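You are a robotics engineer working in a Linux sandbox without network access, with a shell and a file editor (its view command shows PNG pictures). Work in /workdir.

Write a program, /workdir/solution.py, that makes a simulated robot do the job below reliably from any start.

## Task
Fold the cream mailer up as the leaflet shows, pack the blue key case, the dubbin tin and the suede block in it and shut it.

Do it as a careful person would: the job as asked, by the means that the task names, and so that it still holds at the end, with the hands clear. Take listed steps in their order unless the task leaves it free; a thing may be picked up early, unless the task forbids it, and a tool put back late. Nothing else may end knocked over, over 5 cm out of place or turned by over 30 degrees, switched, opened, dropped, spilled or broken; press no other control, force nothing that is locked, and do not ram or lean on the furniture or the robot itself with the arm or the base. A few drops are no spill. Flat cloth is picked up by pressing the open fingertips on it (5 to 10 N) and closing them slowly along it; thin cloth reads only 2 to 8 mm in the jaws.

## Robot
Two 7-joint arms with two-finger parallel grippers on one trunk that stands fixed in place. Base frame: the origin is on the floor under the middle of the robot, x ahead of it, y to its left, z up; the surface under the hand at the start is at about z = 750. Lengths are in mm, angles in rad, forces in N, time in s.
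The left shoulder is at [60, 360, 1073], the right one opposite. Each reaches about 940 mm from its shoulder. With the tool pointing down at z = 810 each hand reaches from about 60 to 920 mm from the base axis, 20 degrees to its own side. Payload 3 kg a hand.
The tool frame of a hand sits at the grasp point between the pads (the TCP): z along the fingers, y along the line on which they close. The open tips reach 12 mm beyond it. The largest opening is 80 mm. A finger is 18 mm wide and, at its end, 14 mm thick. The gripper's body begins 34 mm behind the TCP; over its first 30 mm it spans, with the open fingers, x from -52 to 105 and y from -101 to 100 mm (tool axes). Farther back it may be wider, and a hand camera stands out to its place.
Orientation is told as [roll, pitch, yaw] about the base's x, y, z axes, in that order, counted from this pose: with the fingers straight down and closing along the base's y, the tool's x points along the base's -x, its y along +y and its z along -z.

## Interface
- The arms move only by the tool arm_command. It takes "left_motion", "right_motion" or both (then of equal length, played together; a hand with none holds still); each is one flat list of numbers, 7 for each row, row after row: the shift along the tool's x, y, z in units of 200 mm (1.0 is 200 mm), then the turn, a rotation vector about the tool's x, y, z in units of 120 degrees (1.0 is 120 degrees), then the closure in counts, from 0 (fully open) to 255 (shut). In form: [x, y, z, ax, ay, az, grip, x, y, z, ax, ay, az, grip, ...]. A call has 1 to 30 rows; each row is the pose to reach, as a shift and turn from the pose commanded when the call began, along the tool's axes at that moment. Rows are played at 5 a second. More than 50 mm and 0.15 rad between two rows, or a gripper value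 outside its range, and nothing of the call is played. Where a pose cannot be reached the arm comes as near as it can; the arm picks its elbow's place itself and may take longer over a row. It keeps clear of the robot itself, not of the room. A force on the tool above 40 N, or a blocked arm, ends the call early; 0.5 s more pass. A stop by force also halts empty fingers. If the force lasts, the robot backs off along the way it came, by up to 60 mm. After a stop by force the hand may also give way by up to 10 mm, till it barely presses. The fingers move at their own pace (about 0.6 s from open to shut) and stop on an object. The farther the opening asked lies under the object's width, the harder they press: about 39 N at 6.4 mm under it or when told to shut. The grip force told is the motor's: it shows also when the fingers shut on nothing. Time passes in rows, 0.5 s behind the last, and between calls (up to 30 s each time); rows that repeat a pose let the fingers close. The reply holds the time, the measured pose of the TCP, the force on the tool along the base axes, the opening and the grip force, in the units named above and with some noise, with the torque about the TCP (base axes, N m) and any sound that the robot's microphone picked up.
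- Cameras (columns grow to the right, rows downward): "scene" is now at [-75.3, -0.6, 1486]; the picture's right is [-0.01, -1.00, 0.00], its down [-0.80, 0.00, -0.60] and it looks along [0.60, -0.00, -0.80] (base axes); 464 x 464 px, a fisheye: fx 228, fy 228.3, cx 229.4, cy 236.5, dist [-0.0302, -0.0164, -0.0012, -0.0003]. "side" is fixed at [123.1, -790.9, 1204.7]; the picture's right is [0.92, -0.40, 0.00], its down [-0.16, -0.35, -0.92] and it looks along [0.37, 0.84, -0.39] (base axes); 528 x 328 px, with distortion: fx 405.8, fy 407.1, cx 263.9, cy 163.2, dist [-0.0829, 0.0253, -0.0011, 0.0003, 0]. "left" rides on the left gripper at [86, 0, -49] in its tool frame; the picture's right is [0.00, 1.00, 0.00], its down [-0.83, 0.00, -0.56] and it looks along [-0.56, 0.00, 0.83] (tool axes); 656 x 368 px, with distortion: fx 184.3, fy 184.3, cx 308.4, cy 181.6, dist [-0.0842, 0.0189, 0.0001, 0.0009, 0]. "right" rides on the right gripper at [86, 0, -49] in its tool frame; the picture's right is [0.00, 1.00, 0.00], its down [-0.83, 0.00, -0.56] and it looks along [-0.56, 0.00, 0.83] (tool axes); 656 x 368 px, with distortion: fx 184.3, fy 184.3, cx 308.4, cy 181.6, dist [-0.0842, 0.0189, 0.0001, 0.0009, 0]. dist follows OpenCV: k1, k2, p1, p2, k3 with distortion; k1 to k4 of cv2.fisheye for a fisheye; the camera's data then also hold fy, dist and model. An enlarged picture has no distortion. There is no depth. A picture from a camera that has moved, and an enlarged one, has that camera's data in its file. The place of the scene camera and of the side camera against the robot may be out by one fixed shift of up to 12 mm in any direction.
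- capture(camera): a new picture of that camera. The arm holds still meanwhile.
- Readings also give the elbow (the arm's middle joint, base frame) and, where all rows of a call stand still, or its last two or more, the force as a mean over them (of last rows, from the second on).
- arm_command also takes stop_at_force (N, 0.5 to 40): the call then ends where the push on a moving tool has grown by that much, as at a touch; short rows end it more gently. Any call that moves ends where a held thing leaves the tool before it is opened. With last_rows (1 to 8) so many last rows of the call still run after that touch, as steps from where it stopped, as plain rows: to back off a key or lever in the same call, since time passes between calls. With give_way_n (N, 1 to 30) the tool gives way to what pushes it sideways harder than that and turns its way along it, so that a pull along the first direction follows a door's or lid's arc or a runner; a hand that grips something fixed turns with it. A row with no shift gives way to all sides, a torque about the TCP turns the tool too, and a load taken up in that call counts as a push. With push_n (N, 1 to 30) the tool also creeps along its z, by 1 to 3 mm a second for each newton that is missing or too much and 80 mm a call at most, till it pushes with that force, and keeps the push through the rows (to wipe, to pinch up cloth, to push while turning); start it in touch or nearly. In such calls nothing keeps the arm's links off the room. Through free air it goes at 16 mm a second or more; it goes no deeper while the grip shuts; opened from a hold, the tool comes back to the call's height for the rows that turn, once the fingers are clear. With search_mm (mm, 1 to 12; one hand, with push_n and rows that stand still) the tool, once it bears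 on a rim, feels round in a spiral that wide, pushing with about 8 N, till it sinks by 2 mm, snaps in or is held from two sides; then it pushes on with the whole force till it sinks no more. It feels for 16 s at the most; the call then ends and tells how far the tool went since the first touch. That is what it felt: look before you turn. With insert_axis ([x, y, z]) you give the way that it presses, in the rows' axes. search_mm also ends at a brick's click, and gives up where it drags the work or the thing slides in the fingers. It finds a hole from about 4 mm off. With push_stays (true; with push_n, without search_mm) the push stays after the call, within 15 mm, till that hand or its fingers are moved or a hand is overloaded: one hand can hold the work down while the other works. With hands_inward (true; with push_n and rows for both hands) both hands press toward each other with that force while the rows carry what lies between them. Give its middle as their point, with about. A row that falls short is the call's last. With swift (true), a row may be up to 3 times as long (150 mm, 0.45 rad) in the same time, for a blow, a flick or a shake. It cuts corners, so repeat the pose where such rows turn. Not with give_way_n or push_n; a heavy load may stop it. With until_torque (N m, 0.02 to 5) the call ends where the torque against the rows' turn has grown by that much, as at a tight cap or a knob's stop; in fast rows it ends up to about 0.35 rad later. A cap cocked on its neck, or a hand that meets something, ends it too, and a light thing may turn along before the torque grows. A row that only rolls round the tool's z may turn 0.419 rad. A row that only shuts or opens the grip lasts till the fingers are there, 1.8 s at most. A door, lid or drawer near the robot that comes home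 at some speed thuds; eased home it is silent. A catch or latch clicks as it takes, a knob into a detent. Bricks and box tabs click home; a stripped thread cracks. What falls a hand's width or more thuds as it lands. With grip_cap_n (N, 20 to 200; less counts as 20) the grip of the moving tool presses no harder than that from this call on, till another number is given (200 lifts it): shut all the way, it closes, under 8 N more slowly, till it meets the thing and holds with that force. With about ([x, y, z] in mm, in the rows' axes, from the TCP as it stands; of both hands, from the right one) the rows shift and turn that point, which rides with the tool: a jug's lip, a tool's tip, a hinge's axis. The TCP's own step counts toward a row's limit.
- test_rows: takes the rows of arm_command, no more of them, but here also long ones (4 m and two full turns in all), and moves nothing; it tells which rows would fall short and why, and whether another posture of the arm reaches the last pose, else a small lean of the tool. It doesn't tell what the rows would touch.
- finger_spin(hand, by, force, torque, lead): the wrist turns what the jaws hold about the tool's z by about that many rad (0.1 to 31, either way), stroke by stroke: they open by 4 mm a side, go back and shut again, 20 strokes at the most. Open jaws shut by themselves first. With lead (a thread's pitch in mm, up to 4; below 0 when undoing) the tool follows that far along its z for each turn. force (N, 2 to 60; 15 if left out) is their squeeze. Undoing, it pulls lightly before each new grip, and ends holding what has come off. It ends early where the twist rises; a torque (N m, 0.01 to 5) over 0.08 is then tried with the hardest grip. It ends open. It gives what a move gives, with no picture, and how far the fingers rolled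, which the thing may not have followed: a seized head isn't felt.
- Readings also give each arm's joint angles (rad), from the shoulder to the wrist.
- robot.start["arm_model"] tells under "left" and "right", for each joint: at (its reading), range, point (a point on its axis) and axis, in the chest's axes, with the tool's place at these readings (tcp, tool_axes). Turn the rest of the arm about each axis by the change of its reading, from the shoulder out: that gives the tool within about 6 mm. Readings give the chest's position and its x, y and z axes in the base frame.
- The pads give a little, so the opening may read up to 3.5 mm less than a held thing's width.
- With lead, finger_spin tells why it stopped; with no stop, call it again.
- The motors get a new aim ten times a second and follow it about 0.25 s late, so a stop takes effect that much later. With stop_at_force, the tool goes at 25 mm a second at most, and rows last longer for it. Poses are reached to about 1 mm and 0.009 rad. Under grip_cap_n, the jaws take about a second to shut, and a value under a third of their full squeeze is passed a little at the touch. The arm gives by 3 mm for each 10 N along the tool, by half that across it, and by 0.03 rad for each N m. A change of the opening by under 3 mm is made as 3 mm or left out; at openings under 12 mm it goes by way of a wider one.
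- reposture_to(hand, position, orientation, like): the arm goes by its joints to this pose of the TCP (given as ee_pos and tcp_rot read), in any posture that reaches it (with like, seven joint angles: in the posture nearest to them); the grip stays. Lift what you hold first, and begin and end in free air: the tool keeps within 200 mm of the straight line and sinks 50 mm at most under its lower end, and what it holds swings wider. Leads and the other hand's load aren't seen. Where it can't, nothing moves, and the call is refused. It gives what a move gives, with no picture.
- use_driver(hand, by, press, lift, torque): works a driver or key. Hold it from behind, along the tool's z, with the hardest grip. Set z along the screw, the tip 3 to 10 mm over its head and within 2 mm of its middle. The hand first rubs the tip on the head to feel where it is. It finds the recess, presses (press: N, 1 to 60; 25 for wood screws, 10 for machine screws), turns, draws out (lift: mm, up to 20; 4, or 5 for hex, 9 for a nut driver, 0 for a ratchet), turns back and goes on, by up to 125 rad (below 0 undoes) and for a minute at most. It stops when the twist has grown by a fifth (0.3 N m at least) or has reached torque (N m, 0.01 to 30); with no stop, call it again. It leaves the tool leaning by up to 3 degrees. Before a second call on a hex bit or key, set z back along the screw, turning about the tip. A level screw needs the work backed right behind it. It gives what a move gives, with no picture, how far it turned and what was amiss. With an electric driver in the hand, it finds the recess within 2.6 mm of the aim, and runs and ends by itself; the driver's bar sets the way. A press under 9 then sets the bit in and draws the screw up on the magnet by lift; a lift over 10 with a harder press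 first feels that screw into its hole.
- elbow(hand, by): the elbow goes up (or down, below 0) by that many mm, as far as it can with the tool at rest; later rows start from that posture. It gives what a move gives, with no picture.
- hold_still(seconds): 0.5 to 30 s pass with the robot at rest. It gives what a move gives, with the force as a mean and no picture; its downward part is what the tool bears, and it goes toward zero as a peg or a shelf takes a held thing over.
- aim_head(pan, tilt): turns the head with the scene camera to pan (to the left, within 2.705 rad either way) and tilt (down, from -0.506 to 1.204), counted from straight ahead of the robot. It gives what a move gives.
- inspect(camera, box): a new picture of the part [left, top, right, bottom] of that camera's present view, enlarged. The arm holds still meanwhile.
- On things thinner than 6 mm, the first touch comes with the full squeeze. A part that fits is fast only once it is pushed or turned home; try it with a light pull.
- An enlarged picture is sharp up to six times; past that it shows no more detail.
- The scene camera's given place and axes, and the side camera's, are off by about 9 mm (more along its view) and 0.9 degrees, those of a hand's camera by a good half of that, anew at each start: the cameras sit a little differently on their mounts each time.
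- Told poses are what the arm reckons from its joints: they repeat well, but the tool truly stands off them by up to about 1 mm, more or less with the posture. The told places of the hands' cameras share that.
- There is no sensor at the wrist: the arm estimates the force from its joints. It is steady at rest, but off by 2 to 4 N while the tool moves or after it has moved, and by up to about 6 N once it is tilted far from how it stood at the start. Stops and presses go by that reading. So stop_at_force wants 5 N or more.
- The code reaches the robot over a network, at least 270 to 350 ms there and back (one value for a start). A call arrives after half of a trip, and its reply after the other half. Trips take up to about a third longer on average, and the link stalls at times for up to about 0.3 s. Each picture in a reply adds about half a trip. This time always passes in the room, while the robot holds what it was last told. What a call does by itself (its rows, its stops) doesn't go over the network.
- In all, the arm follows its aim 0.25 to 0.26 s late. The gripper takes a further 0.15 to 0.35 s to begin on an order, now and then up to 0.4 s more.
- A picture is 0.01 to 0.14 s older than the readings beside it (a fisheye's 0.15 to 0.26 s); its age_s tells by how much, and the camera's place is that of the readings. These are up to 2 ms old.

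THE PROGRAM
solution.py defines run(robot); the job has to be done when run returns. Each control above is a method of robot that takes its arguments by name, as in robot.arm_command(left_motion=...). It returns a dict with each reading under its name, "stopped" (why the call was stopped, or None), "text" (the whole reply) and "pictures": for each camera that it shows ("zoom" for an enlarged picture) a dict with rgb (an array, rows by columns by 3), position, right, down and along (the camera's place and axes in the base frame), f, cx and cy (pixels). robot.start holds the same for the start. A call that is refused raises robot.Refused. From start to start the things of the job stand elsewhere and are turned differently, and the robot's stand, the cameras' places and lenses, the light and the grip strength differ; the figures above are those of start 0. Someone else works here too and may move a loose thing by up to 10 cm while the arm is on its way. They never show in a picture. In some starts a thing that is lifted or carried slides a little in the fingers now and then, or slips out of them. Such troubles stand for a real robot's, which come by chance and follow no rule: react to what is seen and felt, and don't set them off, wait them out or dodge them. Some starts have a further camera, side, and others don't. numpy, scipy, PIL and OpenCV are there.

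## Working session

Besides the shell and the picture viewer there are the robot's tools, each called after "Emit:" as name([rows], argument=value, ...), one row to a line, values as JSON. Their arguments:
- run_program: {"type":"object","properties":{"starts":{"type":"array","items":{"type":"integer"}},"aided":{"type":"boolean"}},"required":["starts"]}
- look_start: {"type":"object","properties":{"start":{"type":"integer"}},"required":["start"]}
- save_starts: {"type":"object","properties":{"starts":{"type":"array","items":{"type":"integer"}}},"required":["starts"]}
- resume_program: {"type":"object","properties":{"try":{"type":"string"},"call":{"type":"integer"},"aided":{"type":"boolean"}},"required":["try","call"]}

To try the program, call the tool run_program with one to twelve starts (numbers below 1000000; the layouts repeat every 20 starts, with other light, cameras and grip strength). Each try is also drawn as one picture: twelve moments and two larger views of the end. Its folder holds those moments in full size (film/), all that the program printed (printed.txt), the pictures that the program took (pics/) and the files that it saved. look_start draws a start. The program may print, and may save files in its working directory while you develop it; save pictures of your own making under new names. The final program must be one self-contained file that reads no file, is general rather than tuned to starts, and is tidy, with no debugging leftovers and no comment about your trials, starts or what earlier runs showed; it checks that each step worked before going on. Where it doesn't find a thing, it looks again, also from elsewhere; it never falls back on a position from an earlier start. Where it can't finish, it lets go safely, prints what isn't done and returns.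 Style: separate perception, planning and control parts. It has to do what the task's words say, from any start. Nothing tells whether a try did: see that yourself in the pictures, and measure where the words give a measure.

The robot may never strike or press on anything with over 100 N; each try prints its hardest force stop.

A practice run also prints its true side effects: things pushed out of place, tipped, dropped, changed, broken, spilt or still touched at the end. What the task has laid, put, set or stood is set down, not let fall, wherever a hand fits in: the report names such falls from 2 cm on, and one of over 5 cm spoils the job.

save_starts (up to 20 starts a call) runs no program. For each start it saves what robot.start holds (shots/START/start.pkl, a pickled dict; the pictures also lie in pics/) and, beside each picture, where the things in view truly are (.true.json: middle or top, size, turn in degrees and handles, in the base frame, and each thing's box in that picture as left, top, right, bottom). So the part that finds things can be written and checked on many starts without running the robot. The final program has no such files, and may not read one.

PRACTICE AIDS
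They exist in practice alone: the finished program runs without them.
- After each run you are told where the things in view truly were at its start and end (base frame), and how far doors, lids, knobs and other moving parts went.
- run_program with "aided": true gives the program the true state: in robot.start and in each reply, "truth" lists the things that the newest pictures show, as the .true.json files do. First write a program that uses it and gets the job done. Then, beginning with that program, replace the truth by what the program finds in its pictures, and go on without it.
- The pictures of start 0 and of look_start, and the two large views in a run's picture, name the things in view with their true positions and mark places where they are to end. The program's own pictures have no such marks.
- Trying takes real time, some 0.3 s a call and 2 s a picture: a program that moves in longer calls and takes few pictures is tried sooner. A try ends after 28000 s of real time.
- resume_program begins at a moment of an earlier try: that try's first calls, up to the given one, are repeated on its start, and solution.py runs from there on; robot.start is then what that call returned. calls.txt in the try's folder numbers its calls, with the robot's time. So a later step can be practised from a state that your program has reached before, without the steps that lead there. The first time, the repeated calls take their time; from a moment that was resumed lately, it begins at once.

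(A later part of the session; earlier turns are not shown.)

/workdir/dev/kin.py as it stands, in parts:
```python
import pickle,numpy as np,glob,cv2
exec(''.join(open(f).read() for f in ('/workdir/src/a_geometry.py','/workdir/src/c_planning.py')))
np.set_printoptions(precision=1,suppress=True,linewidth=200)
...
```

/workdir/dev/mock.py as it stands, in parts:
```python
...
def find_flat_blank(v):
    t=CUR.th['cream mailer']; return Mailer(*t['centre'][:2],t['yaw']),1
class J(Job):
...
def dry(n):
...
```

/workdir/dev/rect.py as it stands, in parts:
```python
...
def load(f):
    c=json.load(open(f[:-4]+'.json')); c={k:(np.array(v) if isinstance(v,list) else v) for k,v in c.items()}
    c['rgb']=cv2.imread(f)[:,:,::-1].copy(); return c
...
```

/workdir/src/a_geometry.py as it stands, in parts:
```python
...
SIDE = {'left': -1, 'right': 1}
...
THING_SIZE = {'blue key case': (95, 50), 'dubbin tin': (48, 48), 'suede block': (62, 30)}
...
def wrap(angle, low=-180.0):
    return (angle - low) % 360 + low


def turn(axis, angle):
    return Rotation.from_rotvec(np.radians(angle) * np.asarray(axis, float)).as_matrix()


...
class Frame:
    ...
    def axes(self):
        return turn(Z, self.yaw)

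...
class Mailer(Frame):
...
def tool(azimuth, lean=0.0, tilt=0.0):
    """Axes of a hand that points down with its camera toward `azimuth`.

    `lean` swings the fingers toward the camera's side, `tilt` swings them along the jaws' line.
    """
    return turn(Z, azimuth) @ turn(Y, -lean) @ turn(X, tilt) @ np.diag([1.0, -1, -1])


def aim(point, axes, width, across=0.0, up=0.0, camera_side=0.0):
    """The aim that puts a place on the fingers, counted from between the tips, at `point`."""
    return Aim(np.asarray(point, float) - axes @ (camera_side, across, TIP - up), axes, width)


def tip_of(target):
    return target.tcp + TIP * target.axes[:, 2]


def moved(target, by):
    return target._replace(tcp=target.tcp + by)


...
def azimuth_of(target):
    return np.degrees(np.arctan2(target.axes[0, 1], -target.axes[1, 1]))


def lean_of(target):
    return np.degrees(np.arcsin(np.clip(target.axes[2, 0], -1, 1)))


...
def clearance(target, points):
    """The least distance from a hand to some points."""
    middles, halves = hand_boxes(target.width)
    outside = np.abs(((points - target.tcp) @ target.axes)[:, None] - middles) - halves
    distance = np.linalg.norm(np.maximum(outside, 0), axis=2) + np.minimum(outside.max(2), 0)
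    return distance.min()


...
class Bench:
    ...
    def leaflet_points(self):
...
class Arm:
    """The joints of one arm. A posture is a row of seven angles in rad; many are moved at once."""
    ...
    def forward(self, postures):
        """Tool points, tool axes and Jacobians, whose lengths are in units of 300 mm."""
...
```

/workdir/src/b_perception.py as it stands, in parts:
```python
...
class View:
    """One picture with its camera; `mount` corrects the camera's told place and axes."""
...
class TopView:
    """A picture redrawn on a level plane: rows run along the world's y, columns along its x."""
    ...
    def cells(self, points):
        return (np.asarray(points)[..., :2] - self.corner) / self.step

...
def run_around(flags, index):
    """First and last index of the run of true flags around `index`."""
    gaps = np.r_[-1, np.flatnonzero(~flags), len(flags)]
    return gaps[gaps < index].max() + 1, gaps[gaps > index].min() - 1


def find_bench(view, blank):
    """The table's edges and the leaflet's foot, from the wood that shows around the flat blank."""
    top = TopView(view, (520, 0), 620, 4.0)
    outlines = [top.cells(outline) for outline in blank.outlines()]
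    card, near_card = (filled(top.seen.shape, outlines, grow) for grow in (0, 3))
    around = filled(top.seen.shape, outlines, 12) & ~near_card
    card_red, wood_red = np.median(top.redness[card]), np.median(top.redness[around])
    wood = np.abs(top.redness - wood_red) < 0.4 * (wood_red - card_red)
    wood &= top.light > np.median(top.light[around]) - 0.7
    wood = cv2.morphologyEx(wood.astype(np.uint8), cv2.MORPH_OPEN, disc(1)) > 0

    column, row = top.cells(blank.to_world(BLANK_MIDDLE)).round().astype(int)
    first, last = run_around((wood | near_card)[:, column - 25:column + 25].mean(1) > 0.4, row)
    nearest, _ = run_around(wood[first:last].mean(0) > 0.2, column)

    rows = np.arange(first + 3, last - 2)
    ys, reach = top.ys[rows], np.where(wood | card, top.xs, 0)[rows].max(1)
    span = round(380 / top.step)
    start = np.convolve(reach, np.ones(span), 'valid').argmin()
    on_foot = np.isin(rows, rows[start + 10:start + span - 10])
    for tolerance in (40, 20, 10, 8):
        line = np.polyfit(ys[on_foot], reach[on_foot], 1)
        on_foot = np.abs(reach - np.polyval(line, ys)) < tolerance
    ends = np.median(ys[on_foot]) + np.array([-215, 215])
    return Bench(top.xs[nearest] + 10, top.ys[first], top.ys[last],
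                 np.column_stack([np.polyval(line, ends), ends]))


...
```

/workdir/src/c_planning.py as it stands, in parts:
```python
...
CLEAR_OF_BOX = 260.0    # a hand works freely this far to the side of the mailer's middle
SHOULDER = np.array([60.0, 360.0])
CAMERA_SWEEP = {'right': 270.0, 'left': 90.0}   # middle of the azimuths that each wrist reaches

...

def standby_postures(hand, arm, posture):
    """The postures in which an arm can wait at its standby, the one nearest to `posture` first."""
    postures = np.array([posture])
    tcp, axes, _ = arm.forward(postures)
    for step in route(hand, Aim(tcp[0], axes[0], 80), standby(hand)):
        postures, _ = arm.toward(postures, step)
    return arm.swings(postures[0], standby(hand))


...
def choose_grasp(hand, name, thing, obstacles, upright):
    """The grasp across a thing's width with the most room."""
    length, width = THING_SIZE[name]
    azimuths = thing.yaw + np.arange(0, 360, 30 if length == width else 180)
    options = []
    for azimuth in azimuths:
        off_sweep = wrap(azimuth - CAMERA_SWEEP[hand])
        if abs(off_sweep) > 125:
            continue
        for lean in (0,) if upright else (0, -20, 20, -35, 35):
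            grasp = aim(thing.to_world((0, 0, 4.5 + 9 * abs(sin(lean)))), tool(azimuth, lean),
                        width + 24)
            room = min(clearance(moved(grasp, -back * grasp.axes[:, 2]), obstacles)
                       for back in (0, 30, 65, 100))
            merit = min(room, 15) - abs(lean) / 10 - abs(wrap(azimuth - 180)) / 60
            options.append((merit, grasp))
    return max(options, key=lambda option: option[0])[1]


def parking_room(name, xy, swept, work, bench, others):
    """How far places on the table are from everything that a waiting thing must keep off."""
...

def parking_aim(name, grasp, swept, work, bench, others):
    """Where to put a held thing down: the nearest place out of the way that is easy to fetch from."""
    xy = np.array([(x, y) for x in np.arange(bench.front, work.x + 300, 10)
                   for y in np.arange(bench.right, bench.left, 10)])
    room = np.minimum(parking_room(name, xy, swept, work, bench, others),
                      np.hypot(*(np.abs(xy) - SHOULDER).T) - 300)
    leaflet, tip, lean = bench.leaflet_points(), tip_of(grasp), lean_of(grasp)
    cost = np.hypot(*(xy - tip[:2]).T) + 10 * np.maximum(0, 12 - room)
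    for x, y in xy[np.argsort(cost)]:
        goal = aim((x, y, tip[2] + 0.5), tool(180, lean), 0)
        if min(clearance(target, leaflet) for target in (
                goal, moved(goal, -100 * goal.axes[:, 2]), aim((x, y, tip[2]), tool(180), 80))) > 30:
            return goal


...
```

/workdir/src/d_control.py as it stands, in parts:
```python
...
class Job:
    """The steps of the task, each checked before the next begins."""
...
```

```bash
cd /workdir; cat > /tmp/t.py <<'E'
__name__='x'
exec(open('/workdir/dev/mock.py').read())
np.set_printoptions(precision=0,suppress=True,linewidth=200)
st=pickle.load(open('/workdir/shots/17/start.pkl','rb')); m=st['arm_model']['right']
T=np.array(m['tool_axes']); print((np.array(m['point'])-m['tcp'])@T.T); print(np.array(m['point']))
J.steps=lambda s,f=Job.steps:f(s)[:2]
_pa=parking_aim
def parking_aim(name,grasp,*a):
    g=_pa(name,grasp,*a); LAST[name]='   %s %s az%.0f lean%.0f -> %s'%(name[:5],tip_of(grasp)[:2],azimuth_of(grasp),lean_of(grasp),tip_of(g)[:2]); return g
for n in map(int,sys.argv[1:]):
    LAST={}
    r=dry(n); b=r.job.bench; print('   bench',b.front,b.right,b.left,b.foot.ravel(),'mailer',np.array([*r.th['cream mailer']['centre'][:2],r.th['cream mailer']['yaw']]),*['%s%s'%(k[:4],np.array([*r.th[k]['centre'][:2],r.th[k]['yaw']])) for k in THING_SIZE]); print(*LAST.values())
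E
(python3 /tmp/t.py 0 1 2 3 4 5 6 7 8 9 > /tmp/m1.txt &  python3 /tmp/t.py 10 11 12 13 14 15 16 17 18 19 > /tmp/m2.txt; wait); cat /tmp/m1.txt; tail -n +15 /tmp/m2.txt | sed 's/calls.*leaflet//'
```

```text
[[ 554.  -41.  -29.]
 [ 554.  -41.  -29.]
 [ 538.  -39. -345.]
 [ 456.  -33. -340.]
 [  88.   -6. -207.]
 [  88.   -6. -207.]
 [  -0.    0. -100.]]
[[  60. -360.    0.]
 [  60. -360.    0.]
 [  76. -359.  316.]
 [ 158. -353.  311.]
 [ 527. -326.  178.]
 [ 527. -326.  178.]
 [ 614. -319.   71.]]
0 calls 9 pics 5 time 32 resets 0 leaflet (72, 'park:1342') near 304 far 427 y 0 
   bench 246.0 -400.0 404.0 [ 640. -259.  728.  171.] mailer [ 408.   44. -112.] blue[676. 262.  77.] dubb[ 428. -261.   13.] sued[ 553. -365. -113.]
   dubbi [ 428. -261.] az-167 lean0 -> [ 526. -270.]
1 calls 9 pics 5 time 32 resets 0 leaflet (139, 'park:1342') near 390 far 490 y 0 
   bench 306.0 -424.0 396.0 [ 752. -181.  799.  249.] mailer [ 434. -136.  -63.] blue[533. 226.  -9.] dubb[ 626. -308.   59.] sued[ 712. -278.   34.]
   blue  [533. 226.] az171 lean0 -> [616. 276.]
2 calls 21 pics 5 time 65 resets 1 leaflet (15, 'pick_up:1327') near 299 far 441 y 0 
   bench 226.0 -356.0 452.0 [ 666. -183.  687.  247.] mailer [419.  71. -57.] blue[ 455.  370. -143.] dubb[ 631. -185.  -42.] sued[ 429. -212. -159.]
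   blue  [455. 370.] az37 lean0 -> [566. 374.]    dubbi [ 631. -185.] az-162 lean-20 -> [ 616. -276.]    suede [ 429. -212.] az-159 lean0 -> [ 536. -316.]
3 calls 21 pics 5 time 62 resets 1 leaflet (23, 'park:1342') near 389 far 490 y 90 
   bench 318.0 -260.0 560.0 [744. -95. 818. 335.] mailer [492. 108. -52.] blue[667. 376. 166.] dubb[ 491. -146.   54.] sued[ 702. -169.    7.]
   blue  [667. 376.] az166 lean0 -> [668. 410.]    dubbi [ 491. -146.] az174 lean0 -> [ 598. -190.]    suede [ 702. -169.] az-173 lean0 -> [ 698. -220.]
4 calls 15 pics 5 time 48 resets 1 leaflet (70, 'pick_up:1327') near 381 far 490 y 0 r pick_up:1321 4/j4; r pick_up:1326 5/j4; r pick_up:1327 9/j4; r park:1342 8/j4; r park:1346 8/j4
   bench 262.0 -356.0 464.0 [758. -91. 747. 339.] mailer [ 497.   30. -178.] blue[624. 351. 118.] dubb[ 708. -251. -173.] sued[ 307. -217.   91.]
   dubbi [ 708. -251.] az-173 lean0 -> [ 712. -276.]    suede [ 307. -217.] az-89 lean0 -> [ 362. -276.]
5 calls 15 pics 5 time 47 resets 0 leaflet (136, 'pick_up:1327') near 360 far 490 y 0 r park:1342 6/j4; r park:1346 -7/j4; r park:1337 5/j4
   bench 274.0 -372.0 452.0 [732. -59. 735. 371.] mailer [406.  -7. -66.] blue[642. 331.  67.] dubb[ 427. -274.  -68.] sued[ 632. -260.  167.]
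   dubbi [ 427. -274.] az-158 lean0 -> [ 374. -292.]    suede [ 632. -260.] az167 lean0 -> [ 634. -272.]
6 calls 21 pics 5 time 64 resets 0 leaflet (5, 'pick_up:1321') near 370 far 490 y 48 r pick_up:1321 -727/j4; r pick_up:1326 -983/j4; r pick_up:1327 8/j4; r park:1342 -10/j4; r park:1346 -9/j4
   bench 278.0 -308.0 524.0 [742.  11. 783. 441.] mailer [421.  49. -79.] blue[502. 341. -62.] dubb[ 621. -203.  161.] sued[747. -97. -19.]
   blue  [502. 341.] az118 lean0 -> [608. 342.]    dubbi [ 621. -203.] az-169 lean0 -> [ 618. -228.]    suede [747. -97.] az161 lean20 -> [ 748. -228.]
7 calls 15 pics 5 time 50 resets 1 leaflet (67, 'pick_up:1327') near 423 far 490 y 0 
   bench 310.0 -380.0 424.0 [ 795. -185.  798.  245.] mailer [ 464.   -7. -105.] blue[643. 181.  70.] dubb[ 640. -298. -144.] sued[ 524. -262.  -22.]
   blue  [643. 181.] az70 lean0 -> [640. 280.]    suede [ 524. -262.] az158 lean0 -> [ 380. -280.]
8 calls 21 pics 5 time 63 resets 2 leaflet (41, 'pick_up:1327') near 392 far 490 y 0 
   bench 310.0 -348.0 468.0 [ 764. -141.  768.  289.] mailer [489.  45. -97.] blue[472. 361. 169.] dubb[ 385. -218.  -51.] sued[ 678. -237.  -14.]
   blue  [472. 361.] az169 lean0 -> [610. 362.]    dubbi [ 385. -218.] az-171 lean0 -> [ 380. -278.]    suede [ 678. -237.] az166 lean0 -> [ 680. -278.]
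9 calls 21 pics 5 time 64 resets 0 leaflet (53, 'park:1342') near 374 far 490 y 96 
   bench 262.0 -256.0 568.0 [744. -59. 755. 371.] mailer [514. 137. 147.] blue[490. 380.  68.] dubb[ 646. -102.  -90.] sued[ 573. -176.   -5.]
   blue  [490. 380.] az68 lean0 -> [612. 404.]    dubbi [ 646. -102.] az180 lean0 -> [ 672. -176.]    suede [ 573. -176.] az175 lean0 -> [ 582. -176.]
10  (31, 'pick_up:1327') near 336 far 462 y 0 r park:1346 8/j4; r park:1337 8/j4
   bench 266.0 -392.0 436.0 [ 687. -193.  773.  237.] mailer [ 418.   13. -121.] blue[ 618.  287. -134.] dubb[ 397. -253.  164.] sued[ 597. -233.  160.]
   dubbi [ 397. -253.] az-166 lean0 -> [ 356. -282.]    suede [ 597. -233.] az160 lean0 -> [ 596. -272.]
11  (46, 'pick_up:1321') near 430 far 490 y 0 r pick_up:1321 -594/j4; r pick_up:1326 -134/j2; r park:1346 -1044/j4
   bench 362.0 -448.0 372.0 [ 856. -179.  821.  251.] mailer [ 625. -182.   -5.] blue[537. 274. -47.] dubb[ 462. -381.   15.] sued[ 774. -329.   27.]
   blue  [537. 274.] az133 lean0 -> [612. 272.]    dubbi [ 462. -381.] az165 lean0 -> [ 592. -378.]    suede [ 774. -329.] az-153 lean20 -> [ 782. -348.]
12  (26, 'park:1342') near 355 far 479 y 0 
   bench 266.0 -468.0 360.0 [ 660. -411.  750.   19.] mailer [439.  43. -88.] blue[ 549.  298. -177.] dubb[ 489. -299.  176.] sued[ 364. -392.    9.]
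   blue  [549. 298.] az-177 lean0 -> [606. 302.]    dubbi [ 489. -299.] az176 lean0 -> [ 586. -298.]
13  (141, 'pick_up:1327') near 430 far 490 y 14 
   bench 314.0 -344.0 492.0 [ 821. -115.  788.  315.] mailer [ 489.  103. -125.] blue[ 607.  377. -126.] dubb[ 629. -183.  120.] sued[ 474. -154.  168.]
   dubbi [ 629. -183.] az180 lean0 -> [ 634. -264.]    suede [ 474. -154.] az168 lean0 -> [ 374. -264.]
14  (136, 'park:1342') near 430 far 490 y 0 
   bench 306.0 -428.0 408.0 [ 817. -167.  809.  263.] mailer [530.   0.  67.] blue[587. 334.  70.] dubb[ 401. -285.  -69.] sued[ 619. -249.    6.]
   blue  [587. 334.] az70 lean0 -> [616. 332.]    dubbi [ 401. -285.] az171 lean0 -> [ 376. -288.]    suede [ 619. -249.] az-174 lean0 -> [ 636. -288.]
15  (148, 'park:1342') near 415 far 490 y 0 
   bench 298.0 -376.0 460.0 [ 789. -199.  785.  231.] mailer [493.  52. -66.] blue[566. 358. -45.] dubb[ 544. -228.  -55.] sued[ 666. -278.   22.]
   blue  [566. 358.] az135 lean0 -> [608. 354.]    dubbi [ 544. -228.] az155 lean0 -> [ 578. -266.]
16  (51, 'pick_up:1327') near 347 far 487 y 0 
   bench 262.0 -384.0 448.0 [ 709. -249.  737.  181.] mailer [417.  24. -65.] blue[ 768.  326. -165.] dubb[ 486. -256.  -19.] sued[ 556. -249.   77.]
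   dubbi [ 486. -256.] az161 lean0 -> [ 372. -284.]    suede [ 556. -249.] az-103 lean0 -> [ 592. -274.]
17  (13, 'pick_up:1327') near 349 far 475 y 0 r park:1342 4/j4; r park:1346 1/j4; r park:1337 4/j4
   bench 274.0 -416.0 416.0 [ 690. -255.  771.  175.] mailer [403.   3. -91.] blue[ 623.  300. -105.] dubb[ 423. -266.    6.] sued[ 618. -174. -155.]
   dubbi [ 423. -266.] az-114 lean0 -> [ 364. -276.]    suede [ 618. -174.] az-155 lean-20 -> [ 614. -276.]
18  (-7, 'park:1342') near 430 far 490 y 20 
   bench 350.0 -328.0 488.0 [ 895. -111.  744.  319.] mailer [456.  34. -75.] blue[694. 280.  79.] dubb[ 724. -172.   80.] sued[ 613. -211.   58.]
   blue  [694. 280.] az79 lean35 -> [600. 442.]    dubbi [ 724. -172.] az170 lean0 -> [ 720. -258.]    suede [ 613. -211.] az-122 lean0 -> [ 610. -258.]
19  (110, 'pick_up:1327') near 430 far 490 y 0 
   bench 370.0 -360.0 472.0 [ 879. -103.  846.  327.] mailer [535.  36.  82.] blue[578. 332. 136.] dubb[ 569. -248.   47.] sued[ 737. -217. -137.]
   blue  [578. 332.] az136 lean0 -> [610. 340.]    dubbi [ 569. -248.] az167 lean0 -> [ 590. -300.]    suede [ 737. -217.] az-137 lean0 -> [ 740. -280.]
```

```bash
cd /workdir; cat dev/t_survey.py; cat > /tmp/t.py <<'E'
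import pickle,json,glob,sys
exec(''.join(open(f).read() for f in sorted(glob.glob('/workdir/src/*.py'))))
np.set_printoptions(precision=0,suppress=True,linewidth=200)
st=pickle.load(open('/workdir/shots/17/start.pkl','rb')); A=Arm(st['arm_model']['right'],st['chest position'])
for q4 in (6,20,27,40,60,150,160,165,170,174):
    p,R,_=A.forward(np.radians([[0,0,0,q4,0,50,0]])); print(q4,np.linalg.norm(p[0]+R[0]@(88,-6,-207)-A.points[0]).round(),end='; ')
print()
for n in range(20):
    st=pickle.load(open(f'shots/{n}/start.pkl','rb')); th={t['name']:t for fn in glob.glob(f'/workdir/shots/{n}/pics/*.true.json') for t in json.load(open(fn))['things']}
    v=View('scene',st['pictures']['scene']); t=th['cream mailer']; b=find_bench(v,Mailer(*t['centre'][:2],t['yaw']))
    t=th['leaflet']; u=turn(Z,t['yaw'])[:2,0]; bb=np.array([-u[1],u[0]]); c=np.array(t['centre'][:2])-68*bb
    print(n,b.foot.ravel(),np.array([c+210*u,c-210*u]).ravel(),t['size'],t['yaw'])
E
python3 /tmp/t.py
```

```text
import pickle,json,glob,time
exec(open('/workdir/src/a_geometry.py').read()+open('/workdir/src/b_perception.py').read())
for s in range(20):
    st=pickle.load(open(f'/workdir/shots/{s}/start.pkl','rb')); v=View('scene',st['pictures']['scene'])
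    th={t['name']:t for fn in glob.glob(f'/workdir/shots/{s}/pics/*.true.json') for t in json.load(open(fn))['things']}
    t=time.time(); m,sc=find_flat_blank(v); b=find_bench(v,m); e=np.array([m.x,m.y])-th['cream mailer']['centre'][:2]
    out='%2d %.2f e(%3.0f %3.0f %2.0f) front %.0f y %.0f..%.0f foot %s depth %.0f'%(s,sc,*e,wrap(m.yaw-th['cream mailer']['yaw']),b.front,b.right,b.left,b.foot.round().astype(int).tolist(),b.foot_at(0)-b.front)
    for n in THING_SIZE:
        f=find_thing(v,n,(520,0),600,m,b)
        out+=' NONE' if f is None else ' (%.0f %.0f %.0f)'%(*(np.array([f.x,f.y])-th[n]['centre'][:2]-e),(f.yaw-th[n]['yaw']+90)%180-90)
    print(out,'%.1fs'%(time.time()-t))
6 708.0; 20 718.0; 27 719.0; 40 715.0; 60 690.0; 150 347.0; 160 292.0; 165 264.0; 170 235.0; 174 213.0; Traceback (most recent call last):
  File "/tmp/t.py", line 11, in <module>
    t=th['leaflet']; u=turn(Z,t['yaw'])[:2,0]; bb=np.array([-u[1],u[0]]); c=np.array(t['centre'][:2])-68*bb
      ~~^^^^^^^^^^^
KeyError: 'leaflet'
```

```bash
cd /workdir; cat > /tmp/t.py <<'E'
import pickle,json,glob,sys
exec(''.join(open(f).read() for f in sorted(glob.glob('/workdir/src/*.py'))))
out=[]
for n in (18,6,11,12,3,17):
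    st=pickle.load(open(f'shots/{n}/start.pkl','rb'))
    v=View('scene',st['pictures']['scene']); m,_=find_flat_blank(v); b=find_bench(v,m)
    top=TopView(v,(620,30),520,2.2); im=cv2.remap(v.picture['rgb'],top.pixels.astype(np.float32),None,cv2.INTER_LINEAR)
    cv2.polylines(im,[top.cells(b.foot).astype(np.int32)],False,(255,0,0),1)
    cv2.polylines(im,[top.cells([(b.foot[0,0],b.right),(b.front,b.right),(b.front,b.left),(b.foot[1,0],b.left)]).astype(np.int32)],False,(0,255,0),1)
    out.append(im.transpose(1,0,2)[::-1,::-1])
cv2.imwrite('/tmp/o.png',np.vstack([np.hstack(out[:3]),np.hstack(out[3:])])[...,::-1])
E
python3 /tmp/t.py
```

```text
(no output)
```

View /tmp/o.png

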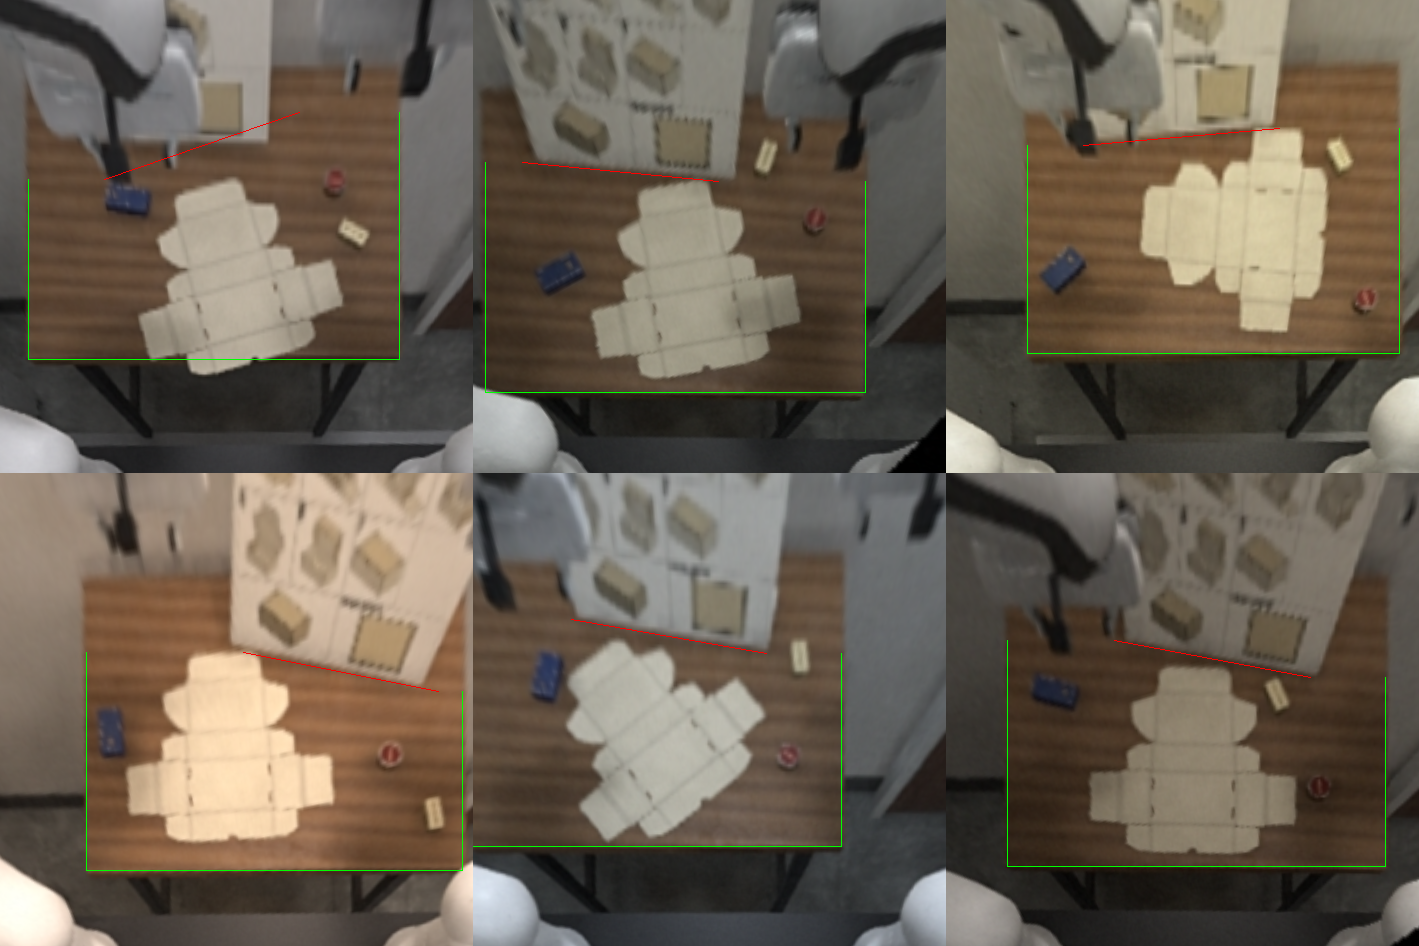

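```bash
cd /workdir; cat > /tmp/ed.py <<'E'
def sub(f,a,b,n=1):
    s=open(f).read(); assert s.count(a)>=1,(f,a)
    if n==1: assert s.count(a)==1,(f,a,s.count(a))
    open(f,'w').write(s.replace(a,b))
def cut(f,a,b,new):
    s=open(f).read(); i=s.index(a); j=s.index(b,i) if b else len(s); open(f,'w').write(s[:i]+new+s[j:])
G,V,P,C=('/workdir/src/'+n for n in('a_geometry.py','b_perception.py','c_planning.py','d_control.py'))
E
python3 - <<'E'
exec(open('/tmp/ed.py').read())
sub(V,'''    ends = np.median(ys[on_foot]) + np.array([-215, 215])
''','''    behind = top.cells(np.column_stack([np.polyval(line, ys) + 16, ys])).round().astype(int)
    sheet = ys[list(run_around(~wood[behind[:, 1], behind[:, 0]], start + span // 2))]
    ends = sheet.mean() + np.array([-1, 1]) * max(215, np.ptp(sheet) / 2)
''')
sub(P,"SHOULDER = np.array([60.0, 360.0])\n","SHOULDER = np.array([60.0, 360, 1073])\nWRIST = np.array([88.0, 0, -207])   # in the tool frame\n")
sub(P,'''def standby_postures(''','''def overreach(hand, target):
    """By how much the wrist is too near its shoulder, or too far from it, at and just above an aim."""
    wrist = target.tcp + target.axes @ WRIST - SHOULDER * (1, -SIDE[hand], 1)
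    spans = np.linalg.norm([wrist, wrist - 100 * target.axes[:, 2]], axis=1)
    return max(0, 280 - spans.min(), spans.max() - 675)


def standby_postures(''')
sub(P,"merit = min(room, 15) - abs(lean) / 10 - abs(wrap(azimuth - 180)) / 60","""merit = (min(room, 15) - overreach(hand, grasp) / 3 - abs(lean) / 10
                     - abs(wrap(azimuth - 180)) / 60)""")
cut(P,"def parking_aim(","# ====",'''def parking_aim(hand, name, grasp, swept, work, bench, others):
    """Where to put a held thing down: the nearest place out of the way that is easy to fetch from."""
    xy = np.array([(x, y) for x in np.arange(bench.front, work.x + 300, 10)
                   for y in np.arange(bench.right, bench.left, 10)])
    room = parking_room(name, xy, swept, work, bench, others)
    leaflet, tip, lean = bench.leaflet_points(), tip_of(grasp), lean_of(grasp)
    cost = np.hypot(*(xy - tip[:2]).T) + 10 * np.maximum(0, 12 - room)
    for x, y in xy[np.argsort(cost)]:
        for azimuth in (180, CAMERA_SWEEP[hand]):
            goal = aim((x, y, tip[2] + 0.5), tool(azimuth, lean), 0)
            fetch = aim((x, y, tip[2]), tool(azimuth), 80)
            if not overreach(hand, goal) + overreach(hand, fetch) and min(
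                    clearance(target, leaflet)
                    for target in (goal, moved(goal, -100 * goal.axes[:, 2]), fetch)) > 30:
                return goal


''')
sub(C,"parking_aim(name, grasp","parking_aim(hand.name, name, grasp",2)
E
cat > /tmp/t2.py <<'E'
__name__='x'
exec(open('/workdir/dev/mock.py').read())
np.set_printoptions(precision=0,suppress=True,linewidth=200)
J.steps=lambda s,f=Job.steps:f(s)[:3]
_pa=parking_aim
def parking_aim(hand,name,grasp,*a):
    g=_pa(hand,name,grasp,*a); LAST[name]='   %s %s az%.0f lean%.0f -> %s az%.0f'%(name[:5],tip_of(grasp)[:2],azimuth_of(grasp),lean_of(grasp),tip_of(g)[:2],azimuth_of(g)); return g
for n in map(int,sys.argv[1:]):
    LAST={}
    r=dry(n); print(*LAST.values())
E
(python3 /tmp/t2.py 0 1 2 3 4 5 6 7 8 9 > /tmp/m1.txt &  python3 /tmp/t2.py 10 11 12 13 14 15 16 17 18 19 > /tmp/m2.txt; wait); cat /tmp/m1.txt /tmp/m2.txt | sed 's/calls.*leaflet//'
```

```text
0  (68, 'park:1355') near 304 far 427 y 0 l hold_flat:1437 7/j4; l hold_flat:1438 8/j4; r crease:1464 7/j4
   dubbi [ 428. -261.] az-167 lean0 -> [ 526. -270.] az180
1  (139, 'park:1355') near 390 far 490 y 0 
   blue  [533. 226.] az171 lean0 -> [616. 276.] az180
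2  (15, 'pick_up:1340') near 299 far 441 y 0 l hold_flat:1437 7/j4; l hold_flat:1438 8/j4; r crease:1464 6/j4
   blue  [455. 370.] az37 lean0 -> [566. 374.] az180    dubbi [ 631. -185.] az-162 lean-20 -> [ 626. -276.] az-90    suede [ 429. -212.] az-159 lean0 -> [ 536. -296.] az180
3  (13, 'park:1355') near 389 far 490 y 90 
   blue  [667. 376.] az166 lean0 -> [668. 410.] az180    dubbi [ 491. -146.] az174 lean0 -> [ 598. -190.] az180    suede [ 702. -169.] az-173 lean0 -> [ 698. -190.] az-90
4  (70, 'pick_up:1340') near 381 far 490 y 0 l hold_flat:1437 9/j4
   dubbi [ 708. -251.] az-173 lean0 -> [ 712. -276.] az180    suede [ 307. -217.] az-89 lean20 -> [ 342. -276.] az-90
5  (136, 'pick_up:1340') near 361 far 490 y 0 l hold_flat:1437 7/j4; l hold_flat:1438 8/j4
   dubbi [ 427. -274.] az-158 lean0 -> [ 374. -292.] az-90    suede [ 632. -260.] az167 lean0 -> [ 634. -272.] az180
6  (-28, 'pick_up:1340') near 367 far 490 y 48 l hold_flat:1437 4/j4; l hold_flat:1438 6/j4
   blue  [502. 341.] az118 lean0 -> [608. 342.] az180    dubbi [ 621. -203.] az-169 lean0 -> [ 618. -228.] az180    suede [747. -97.] az161 lean-35 -> [ 748. -228.] az180
7  (67, 'pick_up:1340') near 423 far 490 y 0 
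   blue  [643. 181.] az70 lean0 -> [640. 280.] az180    suede [ 524. -262.] az158 lean0 -> [ 380. -280.] az-90
8  (41, 'pick_up:1340') near 392 far 490 y 0 
   blue  [472. 361.] az169 lean0 -> [610. 362.] az180    dubbi [ 385. -218.] az-111 lean0 -> [ 380. -278.] az-90    suede [ 678. -237.] az166 lean0 -> [ 680. -278.] az180
9  (52, 'park:1355') near 374 far 490 y 96 l hold_flat:1437 9/j2
   blue  [490. 380.] az68 lean0 -> [612. 404.] az180    dubbi [ 646. -102.] az180 lean0 -> [ 672. -176.] az180    suede [ 573. -176.] az175 lean0 -> [ 582. -176.] az180
10  (31, 'pick_up:1340') near 336 far 461 y 0 r park:1355 9/j4; r park:1359 6/j4; r park:1350 8/j4; l hold_flat:1437 10/j4; l hold_flat:1438 10/j4
   dubbi [ 397. -253.] az164 lean0 -> [ 346. -292.] az-90    suede [ 597. -233.] az160 lean0 -> [ 596. -272.] az180
11  (92, 'park:1355') near 430 far 490 y 0 r hook:1453 9/j7
   blue  [537. 274.] az133 lean0 -> [612. 272.] az180    dubbi [ 462. -381.] az165 lean0 -> [ 592. -378.] az180    suede [ 774. -329.] az-153 lean0 -> [ 782. -348.] az180
12  (26, 'park:1355') near 355 far 479 y 0 
   blue  [549. 298.] az-177 lean0 -> [606. 302.] az180    dubbi [ 489. -299.] az176 lean0 -> [ 586. -298.] az180
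13  (141, 'pick_up:1340') near 430 far 490 y 14 
   dubbi [ 629. -183.] az180 lean0 -> [ 634. -264.] az180    suede [ 474. -154.] az168 lean0 -> [ 374. -264.] az-90
14  (86, 'draw:1425') near 430 far 490 y 0 
   blue  [587. 334.] az70 lean0 -> [616. 332.] az180    dubbi [ 401. -285.] az-129 lean0 -> [ 376. -288.] az-90    suede [ 619. -249.] az-174 lean0 -> [ 636. -288.] az180
15  (148, 'park:1355') near 415 far 490 y 0 
   blue  [566. 358.] az135 lean0 -> [608. 354.] az180    dubbi [ 544. -228.] az155 lean0 -> [ 578. -266.] az180
16  (51, 'pick_up:1340') near 347 far 487 y 0 l hold_flat:1437 5/j4; l hold_flat:1438 6/j4
   dubbi [ 486. -256.] az161 lean0 -> [ 372. -284.] az-90    suede [ 556. -249.] az-103 lean0 -> [ 592. -274.] az180
17  (13, 'pick_up:1340') near 349 far 475 y 0 r park:1359 10/j4; l hold_flat:1437 4/j4; l hold_flat:1438 6/j4
   dubbi [ 423. -266.] az-114 lean0 -> [ 364. -276.] az-90    suede [ 618. -174.] az-155 lean-20 -> [ 614. -276.] az180
18  (-6, 'park:1355') near 430 far 490 y 20 
   blue  [694. 280.] az79 lean35 -> [620. 292.] az90    dubbi [ 724. -172.] az170 lean0 -> [ 720. -258.] az180    suede [ 613. -211.] az-122 lean0 -> [ 610. -258.] az180
19  (31, 'draw:1425') near 430 far 490 y 0 
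   blue  [578. 332.] az136 lean0 -> [610. 340.] az180    dubbi [ 569. -248.] az167 lean0 -> [ 590. -300.] az180    suede [ 737. -217.] az-137 lean0 -> [ 740. -280.] az180
```

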